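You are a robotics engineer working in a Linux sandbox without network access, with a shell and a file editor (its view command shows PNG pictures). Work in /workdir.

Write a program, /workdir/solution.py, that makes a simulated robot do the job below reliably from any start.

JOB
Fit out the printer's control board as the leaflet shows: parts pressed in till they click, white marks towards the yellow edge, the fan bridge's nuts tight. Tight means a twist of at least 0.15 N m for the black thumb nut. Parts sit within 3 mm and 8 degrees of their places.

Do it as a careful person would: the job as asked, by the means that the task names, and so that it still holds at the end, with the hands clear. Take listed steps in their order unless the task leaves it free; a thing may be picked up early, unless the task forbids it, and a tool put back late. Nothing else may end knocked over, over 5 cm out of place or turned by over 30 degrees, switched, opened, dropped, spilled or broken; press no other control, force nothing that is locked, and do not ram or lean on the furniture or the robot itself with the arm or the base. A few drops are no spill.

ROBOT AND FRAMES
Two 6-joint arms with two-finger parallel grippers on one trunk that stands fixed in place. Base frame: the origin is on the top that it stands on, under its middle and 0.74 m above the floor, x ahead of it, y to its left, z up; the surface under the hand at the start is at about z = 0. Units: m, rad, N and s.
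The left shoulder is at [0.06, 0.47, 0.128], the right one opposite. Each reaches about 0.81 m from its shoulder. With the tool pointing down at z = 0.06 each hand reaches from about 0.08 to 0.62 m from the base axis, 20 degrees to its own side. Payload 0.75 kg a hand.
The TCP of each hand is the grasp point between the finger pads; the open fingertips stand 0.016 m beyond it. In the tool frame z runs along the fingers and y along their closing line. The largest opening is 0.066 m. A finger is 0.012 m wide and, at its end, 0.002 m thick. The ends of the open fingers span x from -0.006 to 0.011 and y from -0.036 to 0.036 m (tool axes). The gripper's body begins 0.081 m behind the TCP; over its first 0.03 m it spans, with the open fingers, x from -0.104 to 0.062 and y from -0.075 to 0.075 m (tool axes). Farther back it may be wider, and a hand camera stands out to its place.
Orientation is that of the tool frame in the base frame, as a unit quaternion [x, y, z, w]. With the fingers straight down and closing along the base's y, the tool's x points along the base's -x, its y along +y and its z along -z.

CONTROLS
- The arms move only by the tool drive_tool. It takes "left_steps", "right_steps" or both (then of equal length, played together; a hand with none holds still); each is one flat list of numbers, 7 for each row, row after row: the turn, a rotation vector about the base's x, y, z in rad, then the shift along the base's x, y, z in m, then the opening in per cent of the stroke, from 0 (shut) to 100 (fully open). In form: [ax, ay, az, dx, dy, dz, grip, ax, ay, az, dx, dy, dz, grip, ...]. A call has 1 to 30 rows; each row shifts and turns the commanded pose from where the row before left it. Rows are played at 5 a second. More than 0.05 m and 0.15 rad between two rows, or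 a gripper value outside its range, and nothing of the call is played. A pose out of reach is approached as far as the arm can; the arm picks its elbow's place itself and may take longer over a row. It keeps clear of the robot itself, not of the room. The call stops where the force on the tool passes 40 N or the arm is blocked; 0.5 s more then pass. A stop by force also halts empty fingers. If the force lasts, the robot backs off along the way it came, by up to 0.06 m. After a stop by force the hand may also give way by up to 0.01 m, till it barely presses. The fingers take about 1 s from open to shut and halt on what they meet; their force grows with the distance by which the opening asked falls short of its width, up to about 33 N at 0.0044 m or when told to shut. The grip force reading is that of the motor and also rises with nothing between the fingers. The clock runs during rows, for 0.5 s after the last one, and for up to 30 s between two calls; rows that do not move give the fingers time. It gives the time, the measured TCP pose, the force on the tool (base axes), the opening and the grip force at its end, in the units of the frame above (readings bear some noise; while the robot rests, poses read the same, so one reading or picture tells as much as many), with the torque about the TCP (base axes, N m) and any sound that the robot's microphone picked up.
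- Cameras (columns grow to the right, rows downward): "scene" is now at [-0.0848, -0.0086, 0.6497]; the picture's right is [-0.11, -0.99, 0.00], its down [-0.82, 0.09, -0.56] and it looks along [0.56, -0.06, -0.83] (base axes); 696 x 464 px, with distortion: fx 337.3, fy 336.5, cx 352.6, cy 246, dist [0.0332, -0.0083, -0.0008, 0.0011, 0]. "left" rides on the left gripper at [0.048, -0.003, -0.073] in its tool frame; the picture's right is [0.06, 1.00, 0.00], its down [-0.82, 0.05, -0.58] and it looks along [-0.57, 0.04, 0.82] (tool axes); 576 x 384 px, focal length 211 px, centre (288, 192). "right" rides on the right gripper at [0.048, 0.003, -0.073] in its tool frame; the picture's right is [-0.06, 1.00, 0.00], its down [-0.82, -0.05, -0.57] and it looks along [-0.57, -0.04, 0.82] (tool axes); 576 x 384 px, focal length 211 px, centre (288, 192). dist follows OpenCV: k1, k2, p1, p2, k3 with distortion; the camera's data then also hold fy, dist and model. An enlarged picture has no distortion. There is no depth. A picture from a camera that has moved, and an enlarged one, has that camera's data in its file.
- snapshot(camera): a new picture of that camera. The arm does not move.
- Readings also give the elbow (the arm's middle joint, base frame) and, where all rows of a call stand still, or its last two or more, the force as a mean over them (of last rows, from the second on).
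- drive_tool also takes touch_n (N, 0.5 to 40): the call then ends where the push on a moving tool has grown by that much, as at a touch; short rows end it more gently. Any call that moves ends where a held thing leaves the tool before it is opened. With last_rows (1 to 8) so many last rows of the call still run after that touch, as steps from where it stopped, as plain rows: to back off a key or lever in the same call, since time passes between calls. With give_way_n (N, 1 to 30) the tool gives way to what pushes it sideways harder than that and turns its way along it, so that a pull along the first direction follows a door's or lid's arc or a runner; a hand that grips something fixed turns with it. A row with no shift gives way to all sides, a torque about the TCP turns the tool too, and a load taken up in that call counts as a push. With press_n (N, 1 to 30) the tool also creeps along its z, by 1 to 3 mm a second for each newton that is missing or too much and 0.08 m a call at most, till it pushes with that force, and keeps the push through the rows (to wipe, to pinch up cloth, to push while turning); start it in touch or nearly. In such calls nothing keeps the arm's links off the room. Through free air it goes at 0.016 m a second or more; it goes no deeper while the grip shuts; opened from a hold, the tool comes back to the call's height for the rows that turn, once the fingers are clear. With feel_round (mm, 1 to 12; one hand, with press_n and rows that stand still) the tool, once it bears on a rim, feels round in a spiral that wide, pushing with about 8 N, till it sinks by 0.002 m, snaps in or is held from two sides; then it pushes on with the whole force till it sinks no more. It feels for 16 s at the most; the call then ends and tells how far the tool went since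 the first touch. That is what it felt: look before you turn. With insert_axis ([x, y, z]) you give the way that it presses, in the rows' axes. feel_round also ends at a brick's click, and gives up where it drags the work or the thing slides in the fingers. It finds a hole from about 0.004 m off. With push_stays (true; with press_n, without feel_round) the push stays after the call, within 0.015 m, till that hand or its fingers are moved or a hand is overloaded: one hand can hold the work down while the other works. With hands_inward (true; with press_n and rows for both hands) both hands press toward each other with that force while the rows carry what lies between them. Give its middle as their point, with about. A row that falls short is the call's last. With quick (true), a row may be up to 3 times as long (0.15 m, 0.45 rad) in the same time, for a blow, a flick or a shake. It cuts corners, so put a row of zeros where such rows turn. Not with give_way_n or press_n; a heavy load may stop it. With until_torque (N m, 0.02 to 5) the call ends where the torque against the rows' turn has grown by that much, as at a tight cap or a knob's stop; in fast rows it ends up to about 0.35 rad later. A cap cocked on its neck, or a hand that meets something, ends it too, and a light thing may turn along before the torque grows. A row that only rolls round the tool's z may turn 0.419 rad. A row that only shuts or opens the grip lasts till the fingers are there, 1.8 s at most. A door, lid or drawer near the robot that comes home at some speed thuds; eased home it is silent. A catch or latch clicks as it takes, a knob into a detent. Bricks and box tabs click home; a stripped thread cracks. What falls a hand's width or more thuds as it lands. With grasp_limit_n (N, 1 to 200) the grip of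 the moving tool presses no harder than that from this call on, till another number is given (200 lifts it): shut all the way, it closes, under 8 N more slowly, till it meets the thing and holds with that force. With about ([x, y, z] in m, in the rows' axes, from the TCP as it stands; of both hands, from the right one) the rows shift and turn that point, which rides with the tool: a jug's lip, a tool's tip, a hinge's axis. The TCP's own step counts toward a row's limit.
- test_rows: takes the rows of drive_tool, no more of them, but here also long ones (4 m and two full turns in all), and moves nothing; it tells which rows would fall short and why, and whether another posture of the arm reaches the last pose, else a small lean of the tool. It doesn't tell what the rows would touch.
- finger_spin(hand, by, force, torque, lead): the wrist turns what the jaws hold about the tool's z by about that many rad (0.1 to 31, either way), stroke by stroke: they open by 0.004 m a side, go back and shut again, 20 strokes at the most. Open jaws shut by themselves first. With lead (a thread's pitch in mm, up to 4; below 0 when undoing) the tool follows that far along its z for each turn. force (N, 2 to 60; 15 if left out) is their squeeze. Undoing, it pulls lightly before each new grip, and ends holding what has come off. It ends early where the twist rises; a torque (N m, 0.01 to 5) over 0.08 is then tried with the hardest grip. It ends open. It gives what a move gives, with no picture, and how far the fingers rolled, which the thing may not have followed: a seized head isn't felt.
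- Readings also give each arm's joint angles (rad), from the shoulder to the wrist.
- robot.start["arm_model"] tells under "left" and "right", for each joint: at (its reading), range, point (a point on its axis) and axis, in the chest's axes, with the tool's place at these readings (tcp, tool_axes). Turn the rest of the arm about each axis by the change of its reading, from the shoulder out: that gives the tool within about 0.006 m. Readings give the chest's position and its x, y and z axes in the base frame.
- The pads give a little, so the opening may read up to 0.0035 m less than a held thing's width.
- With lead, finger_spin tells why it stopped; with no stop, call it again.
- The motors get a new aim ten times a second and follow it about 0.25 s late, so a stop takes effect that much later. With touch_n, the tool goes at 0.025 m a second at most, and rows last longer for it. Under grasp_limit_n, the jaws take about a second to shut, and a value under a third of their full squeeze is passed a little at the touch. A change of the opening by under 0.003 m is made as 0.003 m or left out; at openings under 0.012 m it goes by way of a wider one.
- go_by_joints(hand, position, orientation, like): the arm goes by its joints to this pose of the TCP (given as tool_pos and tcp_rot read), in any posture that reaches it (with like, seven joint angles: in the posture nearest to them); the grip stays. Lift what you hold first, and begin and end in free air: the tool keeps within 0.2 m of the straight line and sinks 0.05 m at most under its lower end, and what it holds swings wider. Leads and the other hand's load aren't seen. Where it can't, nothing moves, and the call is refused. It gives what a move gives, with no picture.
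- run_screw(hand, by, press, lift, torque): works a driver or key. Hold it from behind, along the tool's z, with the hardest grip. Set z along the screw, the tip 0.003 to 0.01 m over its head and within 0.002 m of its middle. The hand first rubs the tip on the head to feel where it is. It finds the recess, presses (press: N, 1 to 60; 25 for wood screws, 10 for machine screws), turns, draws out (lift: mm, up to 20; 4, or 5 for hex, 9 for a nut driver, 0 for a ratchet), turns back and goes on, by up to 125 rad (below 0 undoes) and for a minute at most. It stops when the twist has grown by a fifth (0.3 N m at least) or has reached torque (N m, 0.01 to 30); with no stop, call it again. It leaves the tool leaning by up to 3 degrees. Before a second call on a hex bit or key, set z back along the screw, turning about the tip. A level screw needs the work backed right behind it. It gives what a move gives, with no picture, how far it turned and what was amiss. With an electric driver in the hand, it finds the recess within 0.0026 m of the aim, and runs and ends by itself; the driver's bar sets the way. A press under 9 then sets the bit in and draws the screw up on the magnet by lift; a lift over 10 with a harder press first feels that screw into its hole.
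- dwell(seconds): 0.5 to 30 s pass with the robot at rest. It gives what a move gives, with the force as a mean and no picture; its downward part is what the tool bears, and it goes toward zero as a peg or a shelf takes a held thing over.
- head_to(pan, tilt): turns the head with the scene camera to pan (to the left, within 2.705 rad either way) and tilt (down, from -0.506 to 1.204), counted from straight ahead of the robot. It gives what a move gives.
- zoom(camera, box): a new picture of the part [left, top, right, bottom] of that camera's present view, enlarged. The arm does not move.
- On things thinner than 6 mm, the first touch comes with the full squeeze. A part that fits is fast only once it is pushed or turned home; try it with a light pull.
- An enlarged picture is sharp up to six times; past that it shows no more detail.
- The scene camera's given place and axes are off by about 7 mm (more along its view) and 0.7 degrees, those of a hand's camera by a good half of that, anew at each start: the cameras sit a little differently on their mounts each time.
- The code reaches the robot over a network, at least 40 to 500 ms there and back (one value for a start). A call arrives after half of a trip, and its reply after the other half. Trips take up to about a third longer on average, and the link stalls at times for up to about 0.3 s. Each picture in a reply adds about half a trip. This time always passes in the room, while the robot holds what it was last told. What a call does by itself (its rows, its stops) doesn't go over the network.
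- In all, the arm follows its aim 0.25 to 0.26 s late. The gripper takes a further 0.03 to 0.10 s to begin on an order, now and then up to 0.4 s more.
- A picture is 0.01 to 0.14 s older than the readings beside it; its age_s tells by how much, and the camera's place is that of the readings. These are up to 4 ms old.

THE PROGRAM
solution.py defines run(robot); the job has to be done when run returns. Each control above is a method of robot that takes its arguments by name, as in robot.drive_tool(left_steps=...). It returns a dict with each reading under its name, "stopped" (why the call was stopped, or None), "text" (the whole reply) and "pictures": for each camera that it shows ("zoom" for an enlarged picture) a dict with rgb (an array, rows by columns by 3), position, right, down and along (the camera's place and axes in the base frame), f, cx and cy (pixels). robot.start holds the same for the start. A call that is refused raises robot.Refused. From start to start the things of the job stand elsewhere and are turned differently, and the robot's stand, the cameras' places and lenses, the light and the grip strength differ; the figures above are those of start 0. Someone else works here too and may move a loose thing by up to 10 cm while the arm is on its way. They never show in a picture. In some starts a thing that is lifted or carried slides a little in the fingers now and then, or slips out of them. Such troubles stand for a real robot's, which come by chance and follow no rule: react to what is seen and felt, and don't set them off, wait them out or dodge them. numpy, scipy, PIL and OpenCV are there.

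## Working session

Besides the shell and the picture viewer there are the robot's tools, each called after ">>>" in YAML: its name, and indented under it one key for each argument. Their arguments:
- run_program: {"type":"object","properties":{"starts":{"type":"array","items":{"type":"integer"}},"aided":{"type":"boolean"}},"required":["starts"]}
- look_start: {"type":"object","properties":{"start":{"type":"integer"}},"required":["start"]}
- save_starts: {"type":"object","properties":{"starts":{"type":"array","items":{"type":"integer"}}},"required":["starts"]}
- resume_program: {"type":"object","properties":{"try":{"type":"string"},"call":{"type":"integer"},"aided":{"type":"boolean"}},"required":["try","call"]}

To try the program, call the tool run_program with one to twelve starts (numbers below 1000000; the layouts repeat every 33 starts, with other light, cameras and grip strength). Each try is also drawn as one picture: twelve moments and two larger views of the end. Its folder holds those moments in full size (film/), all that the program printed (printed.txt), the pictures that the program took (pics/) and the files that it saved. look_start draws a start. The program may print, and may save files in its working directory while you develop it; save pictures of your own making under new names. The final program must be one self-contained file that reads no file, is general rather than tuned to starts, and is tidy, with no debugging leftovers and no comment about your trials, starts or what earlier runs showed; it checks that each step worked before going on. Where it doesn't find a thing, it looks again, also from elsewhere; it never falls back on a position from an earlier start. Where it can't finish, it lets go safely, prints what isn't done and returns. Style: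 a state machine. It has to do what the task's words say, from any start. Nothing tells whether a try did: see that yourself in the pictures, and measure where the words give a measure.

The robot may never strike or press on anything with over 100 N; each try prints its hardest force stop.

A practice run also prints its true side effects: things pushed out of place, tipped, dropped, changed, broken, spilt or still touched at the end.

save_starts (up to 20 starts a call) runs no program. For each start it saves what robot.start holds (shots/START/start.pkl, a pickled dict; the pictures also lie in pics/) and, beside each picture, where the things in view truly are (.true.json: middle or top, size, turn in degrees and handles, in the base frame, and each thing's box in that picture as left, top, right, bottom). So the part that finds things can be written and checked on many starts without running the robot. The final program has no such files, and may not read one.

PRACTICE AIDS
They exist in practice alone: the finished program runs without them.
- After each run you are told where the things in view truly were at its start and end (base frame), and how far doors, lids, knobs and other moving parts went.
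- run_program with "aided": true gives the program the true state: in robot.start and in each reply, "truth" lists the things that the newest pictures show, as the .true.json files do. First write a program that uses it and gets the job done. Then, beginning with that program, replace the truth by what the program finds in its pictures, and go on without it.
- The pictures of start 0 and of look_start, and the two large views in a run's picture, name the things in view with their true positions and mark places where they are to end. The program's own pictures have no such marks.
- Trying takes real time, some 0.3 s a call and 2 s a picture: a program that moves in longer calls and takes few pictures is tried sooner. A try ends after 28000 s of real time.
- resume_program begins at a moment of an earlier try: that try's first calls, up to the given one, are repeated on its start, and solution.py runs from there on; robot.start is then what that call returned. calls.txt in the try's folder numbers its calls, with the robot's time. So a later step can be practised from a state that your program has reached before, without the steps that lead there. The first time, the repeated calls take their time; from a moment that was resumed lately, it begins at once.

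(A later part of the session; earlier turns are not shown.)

View /workdir/v/a.png

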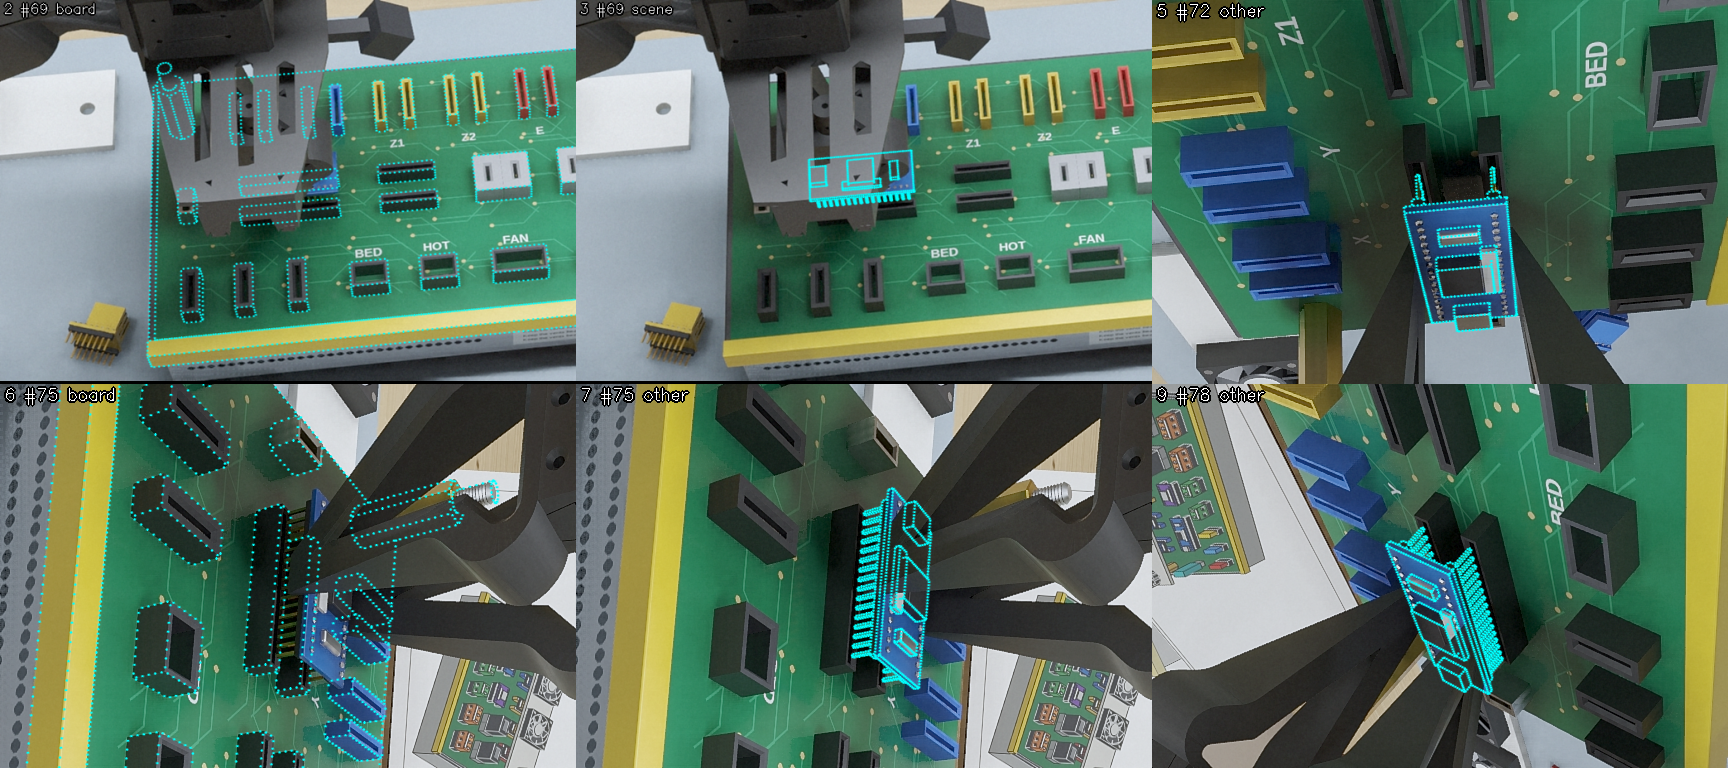

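```bash
cd /workdir; wc -l src/*.py dev/*.py; cat src/00* src/10_geometry.py src/20_shapes.py
```

```text
   113 src/10_geometry.py
   145 src/20_shapes.py
   363 src/30_vision.py
   162 src/35_things.py
    79 src/40_kinematics.py
   165 src/50_rig.py
    73 src/55_calibration.py
   109 src/60_room.py
   122 src/70_survey.py
    31 dev/basic.py
     4 dev/build.py
    36 dev/cal1.py
   134 dev/core0.py
    76 dev/debug.py
    51 dev/fit3.py
    40 dev/fitboard.py
    11 dev/fitboard2.py
    19 dev/fitboard3.py
     9 dev/fitboard4.py
    24 dev/fitfinger.py
    23 dev/fitparts.py
    19 dev/fitparts2.py
    78 dev/h3.py
    31 dev/lib.py
   123 dev/models.py
    13 dev/mont.py
    22 dev/x1.py
    25 dev/x2.py
    87 dev/x3.py
    18 dev/x4.py
  2205 total
"""Fits out the printer's control board as its leaflet shows.

Every part is found in the pictures by matching a solid model of it, picked up as it lies, passed
from hand to hand till it is held from its top, steered over its socket by the hand's camera and
pressed home. Lengths are in mm, angles in rad; a pose is a 4 x 4 matrix.
"""
import itertools
import os
from dataclasses import dataclass, field

os.environ.setdefault("OPENBLAS_NUM_THREADS", "1")

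import cv2
import numpy as np
from scipy.spatial import ConvexHull
from scipy.spatial.transform import Rotation

cv2.setNumThreads(1)
RANDOM = np.random.default_rng(0)
X, Y, Z = np.eye(3)
DEG = np.pi / 180


# ---------------------------------------------------------------------------------------------
# Geometry
# ---------------------------------------------------------------------------------------------

def turn(vector):
    """Rotation matrix of a rotation vector."""
    return cv2.Rodrigues(np.asarray(vector, float))[0]


def turn_vector(R):
    """Rotation vector of a rotation matrix."""
    return Rotation.from_matrix(R).as_rotvec()


def angle_between(A, B):
    """Angle between the orientations of two poses."""
    return float(np.arccos(np.clip((np.sum(A[:3, :3] * B[:3, :3]) - 1) / 2, -1, 1)))


def pose(R=None, at=(0, 0, 0)):
    T = np.eye(4)
    if R is not None:
        T[:3, :3] = R
    T[:3, 3] = at
    return T


def shift(by):
    return pose(None, by)


def inverse(T):
    return pose(T[:3, :3].T, -T[:3, :3].T @ T[:3, 3])


def carry(T, points):
    """The points, moved by the pose."""
    return np.asarray(points, float) @ T[:3, :3].T + T[:3, 3]


def nudge(step, pivot):
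    """Pose that turns by step[:3] about the pivot and shifts by step[3:]."""
    R = turn(step[:3])
    return pose(R, pivot - R @ pivot + step[3:])


def gap(A, B, point=(0, 0, 0)):
    """Turn and shift that take pose A to pose B, the shift taken at a point that rides on them."""
    return np.r_[turn_vector(B[:3, :3] @ A[:3, :3].T), carry(B, point) - carry(A, point)]


def lever(arm):
    """Matrix that takes a turn and shift at one point to the turn and shift at a point `arm` away from it."""
    M = np.eye(6)
    M[3:, :3] = np.cross(arm, np.eye(3))
    return M


def twice(R):
    """A rotation, applied to both the turn and the shift of a small move."""
    return np.kron(np.eye(2), R[:3, :3])


def unit(v):
    v = np.asarray(v, float)
    return v / (np.linalg.norm(v, axis=-1, keepdims=True) + 1e-12)


def norm(v):
    return float(np.linalg.norm(v))


def frame(z, y):
    """Orientation with this z axis, and its y axis as near to y as can be."""
    z = unit(z)
    x = unit(np.cross(y, z))
    return np.c_[x, np.cross(z, x), z]


def facing(z):
    """Some orientation with this z axis."""
    return frame(z, X if abs(unit(z)[0]) < 0.8 else Y)


def align(a, b):
    """Smallest rotation that takes direction a to direction b."""
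    axis = np.cross(unit(a), unit(b))
    return turn(unit(axis) * np.arctan2(norm(axis), unit(a) @ unit(b)))


# ---------------------------------------------------------------------------------------------
# Solid models
# ---------------------------------------------------------------------------------------------

# Hue in degrees, its spread, and the saturation from which the colour counts.
HUES = {"red": (0, 12, 0.36), "orange": (21, 9, 0.56), "gold": (44, 10, 0.5), "green": (130, 13, 0.36),
        "board": (146, 16, 0.33), "teal": (182, 11, 0.48), "blue": (216, 15, 0.42), "purple": (272, 22, 0.33)}
COLOURS = list(HUES) + ["black", "white", "metal"]


def block(x, y, z, colour, rounding=0.0):
    """A box; each of x, y, z is a (from, to) pair, or a width about zero."""
    spans = [(-s / 2, s / 2) if np.isscalar(s) else s for s in (x, y, z)]
    return np.array(list(itertools.product(*spans)), float), colour, rounding


def about(middle, width):
    return middle - width / 2, middle + width / 2


def column(x, y, radius, z, colour, sides=12, phase=0.0):
    angles = phase + np.arange(sides) * 2 * np.pi / sides
    return np.array([[x + radius * np.cos(a), y + radius * np.sin(a), h] for a in angles for h in z]), colour, 0.0


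@dataclass
class Sight:
    """What an eye sees of a shape: points on its edges and points on its faces."""
    edge: np.ndarray
    tangent: np.ndarray
    edge_weight: np.ndarray
    face: np.ndarray
    colour: np.ndarray
    face_area: float
    index: np.ndarray


class Shape:
    """A union of convex solids, each given as (corners, colour, radius of its edges)."""

    def __init__(self, solids, spacing=1.0):
        self.solids, self.spacing = solids, spacing
        planes, self.first, colours, samples, offset = [], [], [], [], 0
        for corners, colour, rounding in solids:
            faces = ConvexHull(corners).equations
            faces = faces[np.unique(np.round(faces, 5), axis=0, return_index=True)[1]]
            on = np.abs(corners @ faces[:, :3].T + faces[:, 3]) < 1e-4
            for a, b in itertools.combinations(range(len(faces)), 2):
                ends = np.flatnonzero(on[:, a] & on[:, b])
                if len(ends) == 2:
                    n = int(norm(corners[ends[0]] - corners[ends[1]]) / spacing + 0.45)
                    samples += [(*(ends + offset), len(planes) + a, len(planes) + b, (k + 0.5) / n, rounding)
                                for k in range(n)]
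            self.first.append(len(planes))
            planes += list(faces)
            colours += [COLOURS.index(colour)] * len(faces)
            offset += len(corners)
        samples = np.array(samples)
        self.planes, self.plane_colour = np.array(planes), np.array(colours)
        self.owner = np.repeat(np.arange(len(solids)), np.diff(self.first + [len(planes)]))
        self.corners = np.vstack([solid[0] for solid in solids])
        self.ends, self.sides = samples[:, :2].astype(int), samples[:, 2:4].astype(int)
        self.share, self.rounding = samples[:, 4:5], samples[:, 5]
        start, end = self.corners[self.ends[:, 0]], self.corners[self.ends[:, 1]]
        self.points, self.tangents = start + self.share * (end - start), unit(end - start)
        self.hull = self.corners[ConvexHull(self.corners).vertices]
        self.low, self.high = self.hull.min(0), self.hull.max(0)
        self.middle = (self.low + self.high) / 2
        self.radius = float(np.linalg.norm(self.hull - self.middle, axis=1).max())
        self.templates = {}
        spans = list(zip(self.first, self.first[1:] + [len(planes)]))
        self.spans, most = spans, max(b - a for a, b in spans)
        self.walls = np.array([self.planes[np.resize(np.arange(a, b), most)] for a, b in spans], "f").transpose(1, 0, 2)

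    def distance(self, points):
        """How far points lie outside the shape, at least; below zero they are inside."""
        flat = np.reshape(points, (-1, 3)).astype("f")
        heights = self.walls[..., :3] @ flat.T + self.walls[..., 3:]
        return heights.max(0).min(0).reshape(np.shape(points)[:-1])

    def cast(self, eye, rays):
        """For rays from the eye: how many ray lengths away they hit, and which plane (-1: none)."""
        slope = self.planes[:, :3].astype("f") @ rays.T.astype("f")
        slope[slope == 0] = 1e-9
        t = -(self.planes[:, :3] @ eye + self.planes[:, 3]).astype("f")[:, None] / slope
        entering = slope < 0
        t_in, t_out = np.where(entering, t, -np.inf), np.where(entering, np.inf, t)
        enter = np.array([t_in[a:b].max(0) for a, b in self.spans])
        leave = np.array([t_out[a:b].min(0) for a, b in self.spans])
        enter[(enter >= leave) | (enter <= 0)] = np.inf
        depth = enter.min(0)
        hit = (t_in == depth) & (self.owner[:, None] == enter.argmin(0))
        return depth, np.where(np.isfinite(depth), hit.argmax(0), -1)

    def sight(self, eye, rays, area, wanted=None, most=700):
        """Visible edge points and, where the rays hit, face points; `wanted` filters both."""
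        towards = self.points - eye
        distance = np.linalg.norm(towards, axis=1)
        towards /= distance[:, None]
        na, nb = self.planes[self.sides[:, 0], :3], self.planes[self.sides[:, 1], :3]
        front_a, front_b = (na * towards).sum(1) < 0, (nb * towards).sum(1) < 0
        outline = front_a != front_b
        length = np.sqrt(np.maximum(0, 1 - (self.tangents * towards).sum(1) ** 2))
        k = np.flatnonzero((front_a | front_b) & (outline | ((na * nb).sum(1) < 0.8)) & (length > 0.3))
        if wanted is not None:
            k = k[wanted(self.points[k])]
        thinning = max(1.0, len(k) / most)
        k = k[(np.arange(int(len(k) / thinning)) * thinning).astype(int)]
        out = (na + nb)[k]
        across = unit(np.cross(self.tangents[k], towards[k]))
        across *= np.sign((out * across).sum(1) + 1e-9)[:, None]
        probes = [(self.points[k] + side * across - eye) / distance[k, None] for side in (-0.12, 0.12)]
        depth, plane = self.cast(eye, np.vstack(probes + [rays]))
        n = len(k)
        inner, outer, hit = plane[:n], plane[n:2 * n], plane[2 * n:] >= 0
        own = self.owner[self.sides[k, 0]]
        seen = np.minimum(depth[:n], depth[n:2 * n]) > distance[k] - 1.0
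        seen &= ((inner >= 0) & (self.owner[inner] == own)) | ((outer >= 0) & (self.owner[outer] == own))
        alike = (inner >= 0) & (outer >= 0) & (self.plane_colour[inner] == self.plane_colour[outer])
        seen &= ~(alike & ((self.planes[inner, :3] * self.planes[outer, :3]).sum(1) > 0.9))
        inset = np.where(outline[k, None], (np.maximum((out * across).sum(1), 1) - 1)[:, None] * across, 0.29 * out)
        edge = self.points[k] - self.rounding[k, None] * inset
        weight = np.where(alike, 0.45, 1.0) * length[k] * self.spacing * thinning
        face, colour = eye + rays[hit] * depth[2 * n:][hit, None], self.plane_colour[plane[2 * n:][hit]]
        if wanted is not None and len(face):
            keep = wanted(face)
            face, colour = face[keep], colour[keep]
        return Sight(edge[seen], self.tangents[k][seen], weight[seen], face, colour, area, k[seen])

    def rays_from(self, eye, count):
        """A grid of about `count` rays over the shape, and the area that each stands for."""
        R = facing(self.middle - eye)
        distance = norm(self.middle - eye)
        local = (self.hull - eye) @ R
        spread = local[:, :2] / local[:, 2:] * distance
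        return ray_grid(spread.min(0), spread.max(0), distance, count, R)


def ray_grid(low, high, distance, count, R):
    """Rays through a rectangle at this distance along R's z axis, on a staggered grid."""
    k = np.arange(count) + 0.5
    grid = low + np.c_[k / count, (k * 0.6180339887) % 1] * (high - low)
    return unit(np.c_[grid, np.full(count, distance)]) @ R.T, float(np.prod(high - low)) / count

cat: 'src/00*': No such file or directory
```

```bash
cd /workdir; cat src/30_vision.py src/35_things.py
```

```text
# ---------------------------------------------------------------------------------------------
# Matching models to pictures
# ---------------------------------------------------------------------------------------------

def ramp(value, middle, width):
    return np.clip((value - middle) / width + 0.5, 0, 1)


def colour_maps(rgb):
    """For each colour, how much every pixel looks like it; in `rgb`, a lit white is about 1."""
    hue, saturation, value = cv2.split(cv2.cvtColor(np.ascontiguousarray(rgb, "f") + 0.02, cv2.COLOR_RGB2HSV))
    maps = [np.exp(-0.5 * (((hue - h + 180) % 360 - 180) / spread) ** 4 / 4) * ramp(saturation, least, 0.2)
            * ramp(value, 0.08, 0.06) for h, spread, least in HUES.values()]
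    plain = 1 - ramp(saturation, 0.33, 0.2)
    dark = 1 - ramp(value, 0.4, 0.25)
    return np.array(maps + [dark * np.maximum(plain, 1 - ramp(value, 0.15, 0.1)),
                            plain * ramp(value, 0.3, 0.3), 0.5 + 0.2 * plain], "f")


class Picture:
    """A pinhole picture, balanced to white, with the pose of its camera in the base frame."""

    def __init__(self, rgb, focal, centre, camera):
        self.rgb, self.focal, self.centre, self.camera = rgb, float(focal), np.array(centre, float), camera
        self.size = np.array(rgb.shape[1::-1])
        self._tone = None

    @classmethod
    def of(cls, shot, white):
        u, _, vt = np.linalg.svd(np.c_[shot["right"], shot["down"], shot["along"]])
        rgb = shot["rgb"]
        if "dist" in shot:
            lens = np.array([[shot["f"], 0, shot["cx"]], [0, shot["fy"], shot["cy"]], [0, 0, 1.0]])
            pinhole = lens.copy()
            pinhole[1, 1] = shot["f"]
            rgb = cv2.undistort(rgb, lens, np.array(shot["dist"], float), None, pinhole)
        return cls(rgb.astype("f") / np.asarray(white, "f"), shot["f"], (shot["cx"] - 0.5, shot["cy"] - 0.5),
                   pose(u @ vt, 1000 * np.array(shot["position"])))

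    @property
    def tone(self):
        """The picture with its shadows lifted, for finding edges."""
        if self._tone is None:
            self._tone = cv2.GaussianBlur(np.sqrt(self.rgb + 0.02) * 230, (0, 0), 0.8)
        return self._tone

    def project(self, points):
        """Pixels of points in the camera's frame."""
        return self.focal * points[..., :2] / np.maximum(points[..., 2:], 1.0) + self.centre

    def ray(self, pixel):
        pixel = np.asarray(pixel, float)
        return unit(np.concatenate([(pixel - self.centre) / self.focal, np.ones(pixel.shape[:-1] + (1,))], -1))

    def shows(self, points, margin=3):
        pixel = self.project(points)
        return (points[..., 2] > 15) & np.all((pixel >= margin) & (pixel <= self.size - 1 - margin), axis=-1)

    def scaled(self, factor):
        size = np.maximum(8, np.round(self.size * factor)).astype(int)
        factor = size[0] / self.size[0]
        rgb = cv2.resize(self.rgb, None, fx=factor, fy=factor, interpolation=cv2.INTER_AREA)
        return Picture(rgb, self.focal * factor, (self.centre + 0.5) * factor - 0.5, self.camera)

    def window(self, target, half_width, scale):
        """A square picture that looks straight at a point of the camera's frame, `scale` pixels to the mm."""
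        focal, half = scale * norm(target), int(half_width * scale)
        source = self.scaled(1.5 * focal / self.focal) if focal < 0.6 * self.focal else self
        R = align(Z, target)
        lens = [np.array([[f, 0, c[0]], [0, f, c[1]], [0, 0, 1.0]])
                for f, c in ((source.focal, source.centre), (focal, (half, half)))]
        rgb = cv2.warpPerspective(source.rgb, lens[0] @ R @ np.linalg.inv(lens[1]), (2 * half + 1,) * 2,
                                  flags=cv2.INTER_LINEAR | cv2.WARP_INVERSE_MAP, borderMode=cv2.BORDER_REPLICATE)
        return Picture(rgb, focal, (half, half), self.camera @ pose(R)), pose(R)


class Cues:
    """Maps that score a model's face points by their colour and its edge points by their direction."""
    BINS = 12

    def __init__(self, picture, surroundings=True):
        self.picture = picture
        likeness = colour_maps(picture.rgb)
        telling = 1.0
        if surroundings:
            cell = np.clip(np.sqrt(picture.rgb) * 17, 0, 19).astype(int) @ np.array([400, 20, 1])
            rim = np.ones(cell.shape, bool)
            rim[len(rim) // 7:-(len(rim) // 7), len(rim) // 7:-(len(rim) // 7)] = False
            telling = 1 / (1 + 150 * np.bincount(cell[rim], minlength=8000)[cell] / rim.sum())
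        colour = likeness * telling - 0.7 * (1 - likeness)
        colour[COLOURS.index("metal")] = likeness[COLOURS.index("metal")] - 0.6
        tone = np.sqrt(picture.rgb + 0.02) * 230
        gx, gy = cv2.Sobel(tone, -1, 1, 0) / 8, cv2.Sobel(tone, -1, 0, 1) / 8
        xx, xy, yy = (np.einsum("ijk,ijk->ij", a, b) for a, b in ((gx, gx), (gx, gy), (gy, gy)))
        total = xx + yy + 1e-6
        strength = total / (total + 40)
        edges = []
        for a in np.arange(self.BINS) * np.pi / self.BINS:
            s, c = np.float32(np.sin(a)), np.float32(np.cos(a))
            share = (xx * s * s - 2 * xy * s * c + yy * c * c) / total
            share *= share
            edges.append(strength * share * share - 0.22)
        self.sharp = np.concatenate([colour, edges]).astype("f")
        self._blurred = {}

    def maps(self, blur):
        if blur not in self._blurred:
            maps = np.array([cv2.GaussianBlur(m, (0, 0), blur) for m in self.sharp])
            maps[len(COLOURS):] = (maps[len(COLOURS):] + 0.22) * np.sqrt(max(1.0, blur)) - 0.22
            maps[:, [0, -1]], maps[:, :, [0, -1]] = 0, 0
            self._blurred[blur] = maps
        return self._blurred[blur]

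    def layers(self, colours, directions):
        """Map index of face points with these colours, then of edge points with these directions."""
        bins = np.round(directions * self.BINS / np.pi).astype(int) % self.BINS + len(COLOURS)
        return np.concatenate([np.broadcast_to(colours, bins.shape[:-1] + colours.shape[-1:]), bins], -1)

    def lookup(self, blur, layers, u, v):
        maps = self.maps(blur)
        _, rows, columns = maps.shape
        u, v = np.clip(u + 0.5, 0, columns - 1).astype(np.int32), np.clip(v + 0.5, 0, rows - 1).astype(np.int32)
        return maps.ravel().take((layers * (rows * columns)).astype(np.int32) + v * columns + u)

    def scorer(self, T, sight):
        """A function that scores small moves (turns about a pivot, shifts) of the model at pose T."""
        picture = self.picture
        edge = carry(T, sight.edge)
        along = picture.project(edge + sight.tangent @ T[:3, :3].T) - picture.project(edge)
        layers = self.layers(sight.colour, np.arctan2(along[:, 1], along[:, 0]))
        points = np.vstack([carry(T, sight.face), edge])
        weight = np.r_[np.full(len(sight.face), sight.face_area), EDGE_WORTH * sight.edge_weight].astype("f")

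        def score(steps, pivot, blur):
            R = Rotation.from_rotvec(steps[:, :3]).as_matrix().astype("f")
            moved = R @ (points - pivot).T.astype("f") + (pivot + steps[:, 3:]).astype("f")[:, :, None]
            scale = np.float32(picture.focal) / np.maximum(moved[:, 2], 1)
            u, v = (moved[:, k] * scale + np.float32(picture.centre[k]) for k in (0, 1))
            return self.lookup(blur, layers, u, v) @ weight / weight.sum(), float(weight.sum())

        return score


EDGE_WORTH = 4.0  # mm2 of matching face that one mm of matching edge is worth


@dataclass
class Fit:
    """A model's pose in a camera's frame, with the evidence for it."""
    pose: np.ndarray
    edges: float = 0.0      # share of its visible edges that the picture has
    colour: float = 0.0     # share of its visible faces that have their colour
    score: float = 0.0      # evidence in all, to rank poses of one model in one picture
    seen: float = 0.0       # mm of visible edge
    information: np.ndarray = field(default_factory=lambda: np.zeros((6, 6)))

    @property
    def covariance(self):
        """Of the turn about the fit's pivot and of the shift, in the model's axes."""
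        return np.linalg.inv(self.information + np.diag([4.0] * 3 + [1e-3] * 3))


class Matcher:
    """Fits one shape to one picture. `hidden` are (shape, pose in the camera's frame) that may cover it."""

    def __init__(self, picture, shape, near, hidden=(), margin=10.0):
        self.picture, self.shape, self.hidden = picture, shape, hidden
        self.large = shape.radius > 60
        if self.large:
            self.coarse, self.to_coarse = picture.scaled(min(1.0, 260 / picture.size[0])), np.eye(4)
        else:
            self.coarse, from_coarse = picture.window(near, shape.radius + margin, 2.0)
            self.to_coarse = inverse(from_coarse)
        self.cues = Cues(self.coarse, surroundings=not self.large)

    def sight(self, T, faces, edges):
        eye = inverse(T)[:3, 3]

        def wanted(points):
            points = carry(T, points)
            keep = self.picture.shows(points)
            for shape, place in self.hidden:
                k = np.flatnonzero(keep & shape_may_cover(shape, place, points))
                if len(k):
                    keep[k] = shape.cast(inverse(place)[:3, 3], points[k] @ place[:3, :3])[0] > 0.995
            return keep

        if self.large:
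            half = self.picture.size / 2
            distance = norm(carry(T, self.shape.middle))
            low, high = [(self.picture.size * s - self.picture.centre) / self.picture.focal * distance for s in (0, 1)]
            corners = carry(T, self.shape.hull)
            if corners[:, 2].min() > 15:
                spread = corners[:, :2] / corners[:, 2:] * distance
                low, high = np.maximum(low, spread.min(0)), np.minimum(high, spread.max(0))
            rays, area = ray_grid(low, np.maximum(high, low + 1), distance, 2 * faces, T[:3, :3].T)
        else:
            rays, area = self.shape.rays_from(eye, faces)
        return self.shape.sight(eye, rays, area, wanted, edges)

    def search(self, T, pivot, spread, rounds=(2.0, 2.0, 1.2, 1.2, 0.7), count=150):
        """Seeks the best pose near T. `spread` is the doubt in turn about the pivot and in shift."""
        sight = self.sight(T, 260, 320)
        if len(sight.edge) < 8:
            return T
        start = self.to_coarse @ T
        score, centre = self.cues.scorer(start, sight), carry(start, pivot)
        root = twice(start) @ spread
        pixel = norm(centre) / self.coarse.focal
        reach = np.sqrt((root[3:5] ** 2).sum(1)).max()
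        mean, scatter = np.zeros(6), np.eye(6)
        if reach > 2 * pixel:
            line = np.linspace(-2.5, 2.5, int(np.clip(5 * reach / (2 * pixel), 5, 31)) | 1)
            across = np.linalg.svd(root[3:5])[2][:2]
            tries = np.array(list(itertools.product(line, line))) @ across
            mean = tries[np.argmax(score(tries @ root.T, centre, rounds[0])[0] - 0.004 * (tries ** 2).sum(1))]
            scatter -= across.T @ across * (1 - min(1.0, 2.5 * pixel / reach))
        for blur in rounds:
            tries = mean + RANDOM.normal(size=(count, 6)) @ scatter.T
            tries[0] = mean
            order = np.argsort(0.002 * (tries ** 2).sum(1) - score(tries @ root.T, centre, blur)[0])
            best, weight = tries[order[:count // 10]], np.linspace(2, 0.2, count // 10)
            drift = best - mean
            mean = weight @ best / weight.sum()
            scatter = np.linalg.cholesky(0.75 * (drift.T * weight) @ drift / weight.sum() + 0.2 * scatter @ scatter.T
                                         + 1e-6 * np.eye(6))
        return inverse(self.to_coarse) @ nudge(root @ mean, centre) @ start

    def edge_offsets(self, T, sight, reach):
        """Seeks each edge point's edge across its direction: the normals, offsets in pixels and contrasts."""
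        picture, points = self.picture, carry(T, sight.edge)
        pixel = picture.project(points)
        along = unit(picture.project(points + 0.1 * sight.tangent @ T[:3, :3].T) - pixel)
        normal = np.c_[-along[:, 1], along[:, 0]]
        step = max(0.6, reach / 9)
        offsets = np.arange(-int(reach / step) - 2, int(reach / step) + 3) * step
        line = (pixel[:, None] + offsets[None, :, None] * normal[:, None]).astype("f")
        stride = max(1.3, 0.25 * picture.focal / points[:, 2].mean())
        profiles = [cv2.remap(picture.tone, line + (s * stride * along[:, None]).astype("f"), None, cv2.INTER_LINEAR,
                              borderMode=cv2.BORDER_REPLICATE) for s in (-1, 0, 1)]
        mean = sum(profiles) / 3
        rise, aslant = (mean[:, 2:] - mean[:, :-2]) / (2 * step), (profiles[2] - profiles[0])[:, 1:-1] / (2 * stride)
        contrast = np.sqrt(np.einsum("ijk,ijk->ij", rise, rise))
        clean = contrast - 1.5 * np.sqrt(np.einsum("ijk,ijk->ij", aslant, aslant))
        offsets = offsets[1:-1]
        peak = (contrast[:, 1:-1] >= contrast[:, :-2]) & (contrast[:, 1:-1] >= contrast[:, 2:])
        merit = peak * np.sqrt(np.clip(clean[:, 1:-1], 0, 25)) * np.exp(-(offsets[1:-1] / reach) ** 2)
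        row, k = np.arange(len(pixel)), merit.argmax(1) + 1
        a, b, c = contrast[row, k - 1], contrast[row, k], contrast[row, k + 1]
        offset = offsets[k] + step * np.clip(0.5 * (a - c) / (a - 2 * b + c - 1e-6), -0.5, 0.5)
        return normal, offset, np.where(merit.max(1) > 0, clean[row, k], 0) * picture.shows(points)

    def jacobian(self, T, points, normal, pivot):
        """Pixels that edge points move along their normals per turn about the pivot and shift, in model axes."""
        seen = carry(T, points)
        depth = seen[:, 2:]
        pull = self.picture.focal * np.c_[normal / depth, -(normal * seen[:, :2]).sum(1)[:, None] / depth ** 2]
        pull = pull @ T[:3, :3]
        return np.c_[np.cross(points - pivot, pull), pull]

    def refine(self, T, pivot, spread, prior=None, reaches=(1.2, 0.7, 0.4), most=700):
        """Draws the model's edges onto the picture's. `reaches` are in mm; the pose `prior` holds it lightly."""
        prior = T if prior is None else prior
        hold = np.linalg.inv(spread @ spread.T)
        scale = self.picture.focal / norm(carry(T, pivot))
        sight = None
        for n, reach in enumerate(reaches):
            if n % 2 == 0:
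                sight = self.sight(T, 300 if n >= len(reaches) - 2 else 1, most)
            if len(sight.edge) < 8:
                return Fit(T)
            reach = max(reach * scale, 1.5 + reach * 1.5)
            for _ in range(2):
                normal, offset, contrast = self.edge_offsets(T, sight, reach)
                J = self.jacobian(T, sight.edge, normal, pivot)
                found = np.clip((contrast - 0.7) / 2.5, 0, 1)
                trust = found * sight.edge_weight / (3 * max(1.0, 0.12 * scale) ** 2)
                back, step = gap(np.eye(4), inverse(T) @ prior, pivot), np.zeros(6)
                for width in (0.6, 0.35, 0.22, 0.22):
                    weight = trust / (1 + ((offset - J @ step) / (width * reach)) ** 2) ** 2
                    information = (J.T * weight) @ J
                    step = np.linalg.solve(information + hold, (J.T * weight) @ offset + hold @ back)
                T = T @ nudge(step, pivot)
        match = found * np.exp(-0.5 * ((offset - J @ step) / max(0.7, 0.14 * scale)) ** 2)
        pixel = self.coarse.project(carry(self.to_coarse @ T, sight.face))
        colour = self.cues.lookup(0.7, sight.colour, pixel[:, 0], pixel[:, 1])
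        length = sight.edge_weight.sum()
        return Fit(T, float(match @ sight.edge_weight / length), float(np.mean(colour > -0.2)) if len(colour) else 0.0,
                   float(colour.sum() * sight.face_area + EDGE_WORTH * (match - 0.35) @ sight.edge_weight),
                   float(length), information)

    def track(self, T, spread, pivot=None, tries=3, enough=0.7):
        """The best fit near the expected pose T."""
        pivot = self.shape.middle if pivot is None else pivot
        fits = [self.refine(T, pivot, spread)]
        for _ in range(tries):
            if len(fits) > 1 and max(fits, key=lambda fit: fit.score).edges > enough:
                break
            fits.append(self.refine(self.search(T, pivot, spread), pivot, spread, T))
        return max(fits, key=lambda fit: fit.score)

    def templates(self, distance):
        """The shape as seen from all round: per view its orientation, flat points, colours, directions, weights."""
        key = 170.0 if distance < 350 else 750.0
        if key not in self.shape.templates:
            views = []
            for k in np.arange(110) + 0.5:
                height, bearing = 1 - k / 55, k * 2.399963
                flat = np.sqrt(1 - height ** 2)
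                R = facing([flat * np.cos(bearing), flat * np.sin(bearing), height]).T
                eye = self.shape.middle - key * R[2]
                sight = self.shape.sight(eye, *self.shape.rays_from(eye, 70), most=150)
                local = (np.vstack([sight.face, sight.edge]) - eye) @ R.T
                along = sight.tangent @ R.T
                weight = np.r_[np.full(len(sight.face), sight.face_area), EDGE_WORTH * sight.edge_weight]
                views.append((R, (key * (local[:, 0] + 1j * local[:, 1]) / local[:, 2]).astype("F"), sight.colour,
                              np.arctan2(along[:, 1], along[:, 0]), weight.astype("f")))
            self.shape.templates[key] = views
        return self.shape.templates[key]

    def recognise(self, symmetry, slack=2.0, keep=10):
        """Fits the shape, in any orientation, to what lies in the middle of the window. The best come first."""
        distance = self.coarse.focal / 2.0
        rolls = np.arange(24) * np.pi / 12
        line = np.arange(-slack, slack + 0.1, 2.0)
        shifts = (line[:, None] + 1j * line).ravel().astype("F")
        guesses = []
        for R, flat, colours, directions, weight in self.templates(distance):
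            body = colours == np.bincount(colours).argmax()
            offset = flat[:len(colours)][body].mean()
            spots = 2.0 * (np.exp(1j * rolls).astype("F")[:, None, None] * (flat - offset) + shifts[:, None])
            layers = self.cues.layers(colours, directions + rolls[:, None])[:, None]
            half = np.float32(self.coarse.centre[0])
            scores = self.cues.lookup(2.0, layers, spots.real + half, spots.imag + half) @ weight
            for k in np.argsort(-scores.max(1))[:3]:
                at = shifts[scores[k].argmax()] - np.exp(1j * rolls[k]) * offset
                guesses.append((scores[k].max(), turn(rolls[k] * Z) @ R, [at.real, at.imag, distance]))
        chosen = []
        for _, R, at in sorted(guesses, key=lambda guess: -guess[0]):
            T = inverse(self.to_coarse) @ pose(R, at) @ shift(-self.shape.middle)
            if all(angle_between(T @ S, other) > 28 * DEG for other in chosen for S in symmetry):
                chosen.append(T)
                if len(chosen) == keep:
                    break
        return chosen


def shape_may_cover(shape, place, points):
    """Whether the rays to these points of the camera's frame pass the shape's bounding sphere."""
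    middle = carry(place, shape.middle)
    rays = unit(points)
    return np.linalg.norm(middle - (rays @ middle)[:, None] * rays, axis=1) < shape.radius


def doubt(angle, distance, T=None, depth=None):
    """Spread of a pose in model axes; with `depth`, that is the doubt along the camera's line of sight."""
    spread = np.diag([angle] * 3 + [distance] * 3).astype(float)
    if depth is not None:
        ray = unit(inverse(T)[:3, 3])
        spread[3:, 3:] += (depth - distance) * np.outer(ray, ray)
    return spread


# ---------------------------------------------------------------------------------------------
# The things of the job, as the leaflet shows them
# ---------------------------------------------------------------------------------------------
# The board's frame has its origin in the middle of its top, x away from the yellow edge and y to the left.
# A part's frame is parallel to that when the part is fitted, with its origin on the socket's mouth.

HALF_TURN = pose(turn(np.pi * Z))


@dataclass
class Grip:
    """Two parallel faces to pinch: the closing axis, and the box between them."""
    axis: int
    low: tuple
    high: tuple
    cost: float = 0.0


@dataclass(eq=False)
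class Kind:
    name: str
    colour: str
    shape: Shape        # how it looks
    body: Shape         # the room that it takes
    grips: list
    symmetry: list
    top: tuple = None   # where a fingertip presses it home

    @property
    def stem(self):
        """How far it reaches into its socket."""
        return -self.shape.low[2]


def header(axis, count, apart):
    """Two rows of pins along the x or y axis, each in a black strip."""
    def oriented(along, across, z, colour):
        return block(*((along, across) if axis == 0 else (across, along)), z, colour)

    solids = []
    for row in (-apart / 2, apart / 2):
        solids.append(oriented(2.54 * count - 0.05, about(row, 2.4), (0, 2.4), "black"))
        solids += [oriented(about(2.54 * (k - (count - 1) / 2), 0.64), about(row, 0.64), (-6.05, 0), "gold")
                   for k in range(count)]
    return solids


def driver(colour):
    card, sink = block(21.45, 15.45, (2.4, 4.1), colour, 0.3), (-4.15, 9.75)
    looks = [card, block(sink, 12.9, (4.1, 6.5), colour), block((-10, -6.6), 8.8, (4.1, 5.25), "white")]
    looks += [block(sink, about(3.567 * (k - 1.5), 2.2), (6.5, 16.9), colour) for k in range(4)]
    body = [block(21.45, 15.45, (0, 4.1), colour), block(sink, 12.9, (4.1, 16.9), colour),
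            block(18.5, 13.4, (-6.05, 0), colour)]
    grips = [Grip(1, (-4.15, -6.45, 7), (9.75, 6.45, 16.9)), Grip(0, (-4.15, -6.45, 7), (9.75, 6.45, 16.9), 0.3),
             Grip(0, (-10.7, -7.7, 0.5), (10.7, 7.7, 4.1), 0.2), Grip(1, (-10.7, -7.7, 0.5), (10.7, 7.7, 4.1), 0.2)]
    return Kind(f"{colour} driver", colour, Shape(looks + header(0, 8, 12.7), 0.8), Shape(body, 2), grips,
                [np.eye(4)], (1, 0, 16.9))


def module(name, colour, length, pins, fittings):
    looks = [block(20.6, length, (2.4, 4), colour, 0.3), block((-7.2, -3.8), 16, (4, 5.5), "white")]
    body = [block(20.6, length, (0, 4), colour), block(12, 11, (4, 7), colour),
            block(15.9, 2.54 * pins - 1.9, (-6.05, 0), colour)]
    box = (-10.3, -length / 2, 0.5), (10.3, length / 2, 4)
    return Kind(name, colour, Shape(looks + fittings + header(1, pins, 15.24), 0.8), Shape(body, 2),
                [Grip(0, *box), Grip(1, *box, 0.2)], [np.eye(4)], (0, 0, 7))


def relay():
    case = block(16, 22, (0, 24), "black", 0.9)
    blades = [block(7, about(y, 1), (-8.3, 0), "gold") for y in (-6.1, 6.1)]
    box = (-8, -11, 0), (8, 11, 24)
    return Kind("relay", "black", Shape([case] + blades, 0.8), Shape([case, block(7, 13.2, (-8.3, 0), "gold")], 2),
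                [Grip(0, *box), Grip(1, *box)], [np.eye(4), HALF_TURN], (0, 0, 24))


def fuse(name, colour):
    looks = [block(18.5, 4.5, (0, 10.8), colour, 0.5), block(19, 5.2, (10.8, 12.3), colour, 0.4)]
    looks += [block(about(x, 5.1), 0.7, (-6.5, 0), "metal") for x in (-4.6, 4.6)]
    body = [block(18.5, 4.5, (0, 12.3), colour), block(14.3, 0.7, (-6.5, 0), colour)]
    box = (-9.25, -2.25, 0), (9.25, 2.25, 12.3)
    return Kind(f"{name} fuse", colour, Shape(looks, 0.8), Shape(body, 2), [Grip(0, *box), Grip(1, *box)],
                [np.eye(4), HALF_TURN], (0, 0, 12.3))


def terminal_block(colour, ways):
    width = 7.6 * ways - 0.2
    body = [block(12.8, width, (0, 14.9), colour, 0.6), block(6.9, width - 4, (-8, 0), colour, 0.5)]
    looks = [block((-6.3, -3.9), width - 2.6, (14.9, 16), "white")]
    looks += [column(2, 7.6 * (k - (ways - 1) / 2), 2.4, (14.8, 15), "metal", 10) for k in range(ways)]
    box = (-6.4, -width / 2, 0), (6.4, width / 2, 14.9)
    return Kind(f"{colour} terminal block", colour, Shape(body + looks, 0.8), Shape(body, 2),
                [Grip(0, *box), Grip(1, *box)], [np.eye(4)], (0, 0, 14.9))


def stick():
    solids = [block(17, 7.6, (0, 31.5), "teal", 1.6), block(8.4, 2.5, (-6.5, 0), "metal", 0.5)]
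    box = (-8.5, -3.8, 1), (8.5, 3.8, 30.5)
    return Kind("stick", "teal", Shape(solids, 0.8), Shape(solids, 2), [Grip(0, *box), Grip(1, *box)],
                [np.eye(4), HALF_TURN], (0, 0, 31.5))


DRIVERS = {colour: driver(colour) for colour in ("blue", "gold", "red")}
PROCESSOR = module("processor", "blue", 43.6, 16, [block(11.8, 10.8, (4, 7.05), "black"),
                                                   block(8.4, (14.5, 21.3), (4, 7.05), "metal", 0.3),
                                                   block(8.6, about(-14, 3.5), (4, 6.1), "metal", 0.5)])
WIRELESS = module("wireless module", "purple", 25.8, 9, [block(12, 11, (4, 7), "metal", 0.3)])
STICK, RELAY = stick(), relay()
FUSES = [fuse("red", "red"), fuse("blue", "blue"), fuse("yellow", "gold")]
GREEN_BLOCK, ORANGE_BLOCK = terminal_block("green", 2), terminal_block("orange", 3)

BOARD_HEIGHT = 63.0
POSTS = [np.array([44.0, y, 33.0]) for y in (95, -95)]


def board_shapes():
    """The board as it looks, and the room that it takes on its power supply."""
    def socket(x, y, depth, width, height, colour):
        return block(about(x, depth), about(y, width), (0, height), colour)

    sockets = [socket(44, 32 * k + row, 22.24, 4.85, 8.34, colour) for row in (-6.35, 6.35)
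               for k, colour in zip(range(2, -3, -1), ("blue", "blue", "gold", "gold", "red"))]
    sockets += [socket(row, y, 4.75, length, 7.91, "black") for row in (-7.6, 7.6) for y, length in ((48, 42.35), (-3, 24.58))]
    sockets += [socket(0, y, 18, 24, 9.67, "white") for y in (-44, -81)] + [socket(0, 92, 12.43, 6.7, 8.64, "metal")]
    sockets += [socket(-44, y, 20.82, 7.51, 8.59, "black") for y in (90, 68, 46)]
    sockets += [socket(-44, y, 11.48, width, 9.13, "black") for y, width in ((16, 15.74), (-13, 15.74), (-47, 23.34), (-84, 23.34))]
    posts = [solid for x, y, top in POSTS for solid in (column(x, y, 6, (0, top), "metal", 6),
                                                        column(x, y, 2.96, (top, 45), "metal", 16))]
    plate = [block((-61.1, 69.7), 211.8, (-2.5, 0), "board"), block((-61.1, 71.5), 217.6, (-5, -2.49), "black"),
             block((-68.4, -61.1), 217.6, (-9.7, 0), "gold")]
    supply = block((-68.4, 71.5), 217.6, (-BOARD_HEIGHT, 0), "metal")
    return Shape(plate + sockets + posts, 2), Shape([supply] + sockets + posts, 3)


BOARD, BOARD_BODY = board_shapes()


# ---------------------------------------------------------------------------------------------
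# The gripper
# ---------------------------------------------------------------------------------------------

TIP = np.array([3.2, 0.0, 16.0])  # middle of the fingertips, in the tool's frame
FULL_OPENING = 66.0


def finger(side):
    """One finger of the shut gripper, as two solids between sections (z, x from, x to, y from, y to)."""
    tip, waist = (16, -1.8, 8.2, 0, 1.6), (-24, -16.2, 16.7, 4.05, 18.8)
    rear = [waist, (-45, -24, 29, 6, 28), (-54, -27, 31, 7, 28), (-63, -24, 26, 7.9, 28)]
    return [(np.array([[x, side * y, z] for z, *span in sections for x in span[:2] for y in span[2:]], float), "black", 0.0)
            for sections in ([tip, waist], rear)]


FINGERS = {side: Shape(finger(side), 2) for side in (-1, 1)}
PALM = Shape([block((-22, 24), 150, (-111, -80), "black"), block((-22, 24), 122, (-80, -63), "black"),
              block((22, 70), 22, (-94, -68), "black"), block((-112, -22), 50, (-150, -92), "black"),
              block((-30, 26), 72, (-200, -111), "black")], 8)


def finger_places(opening):
    """Both fingers with their poses in the tool's frame."""
    return [(shape, shift(side * opening / 2 * Y)) for side, shape in FINGERS.items()]
```

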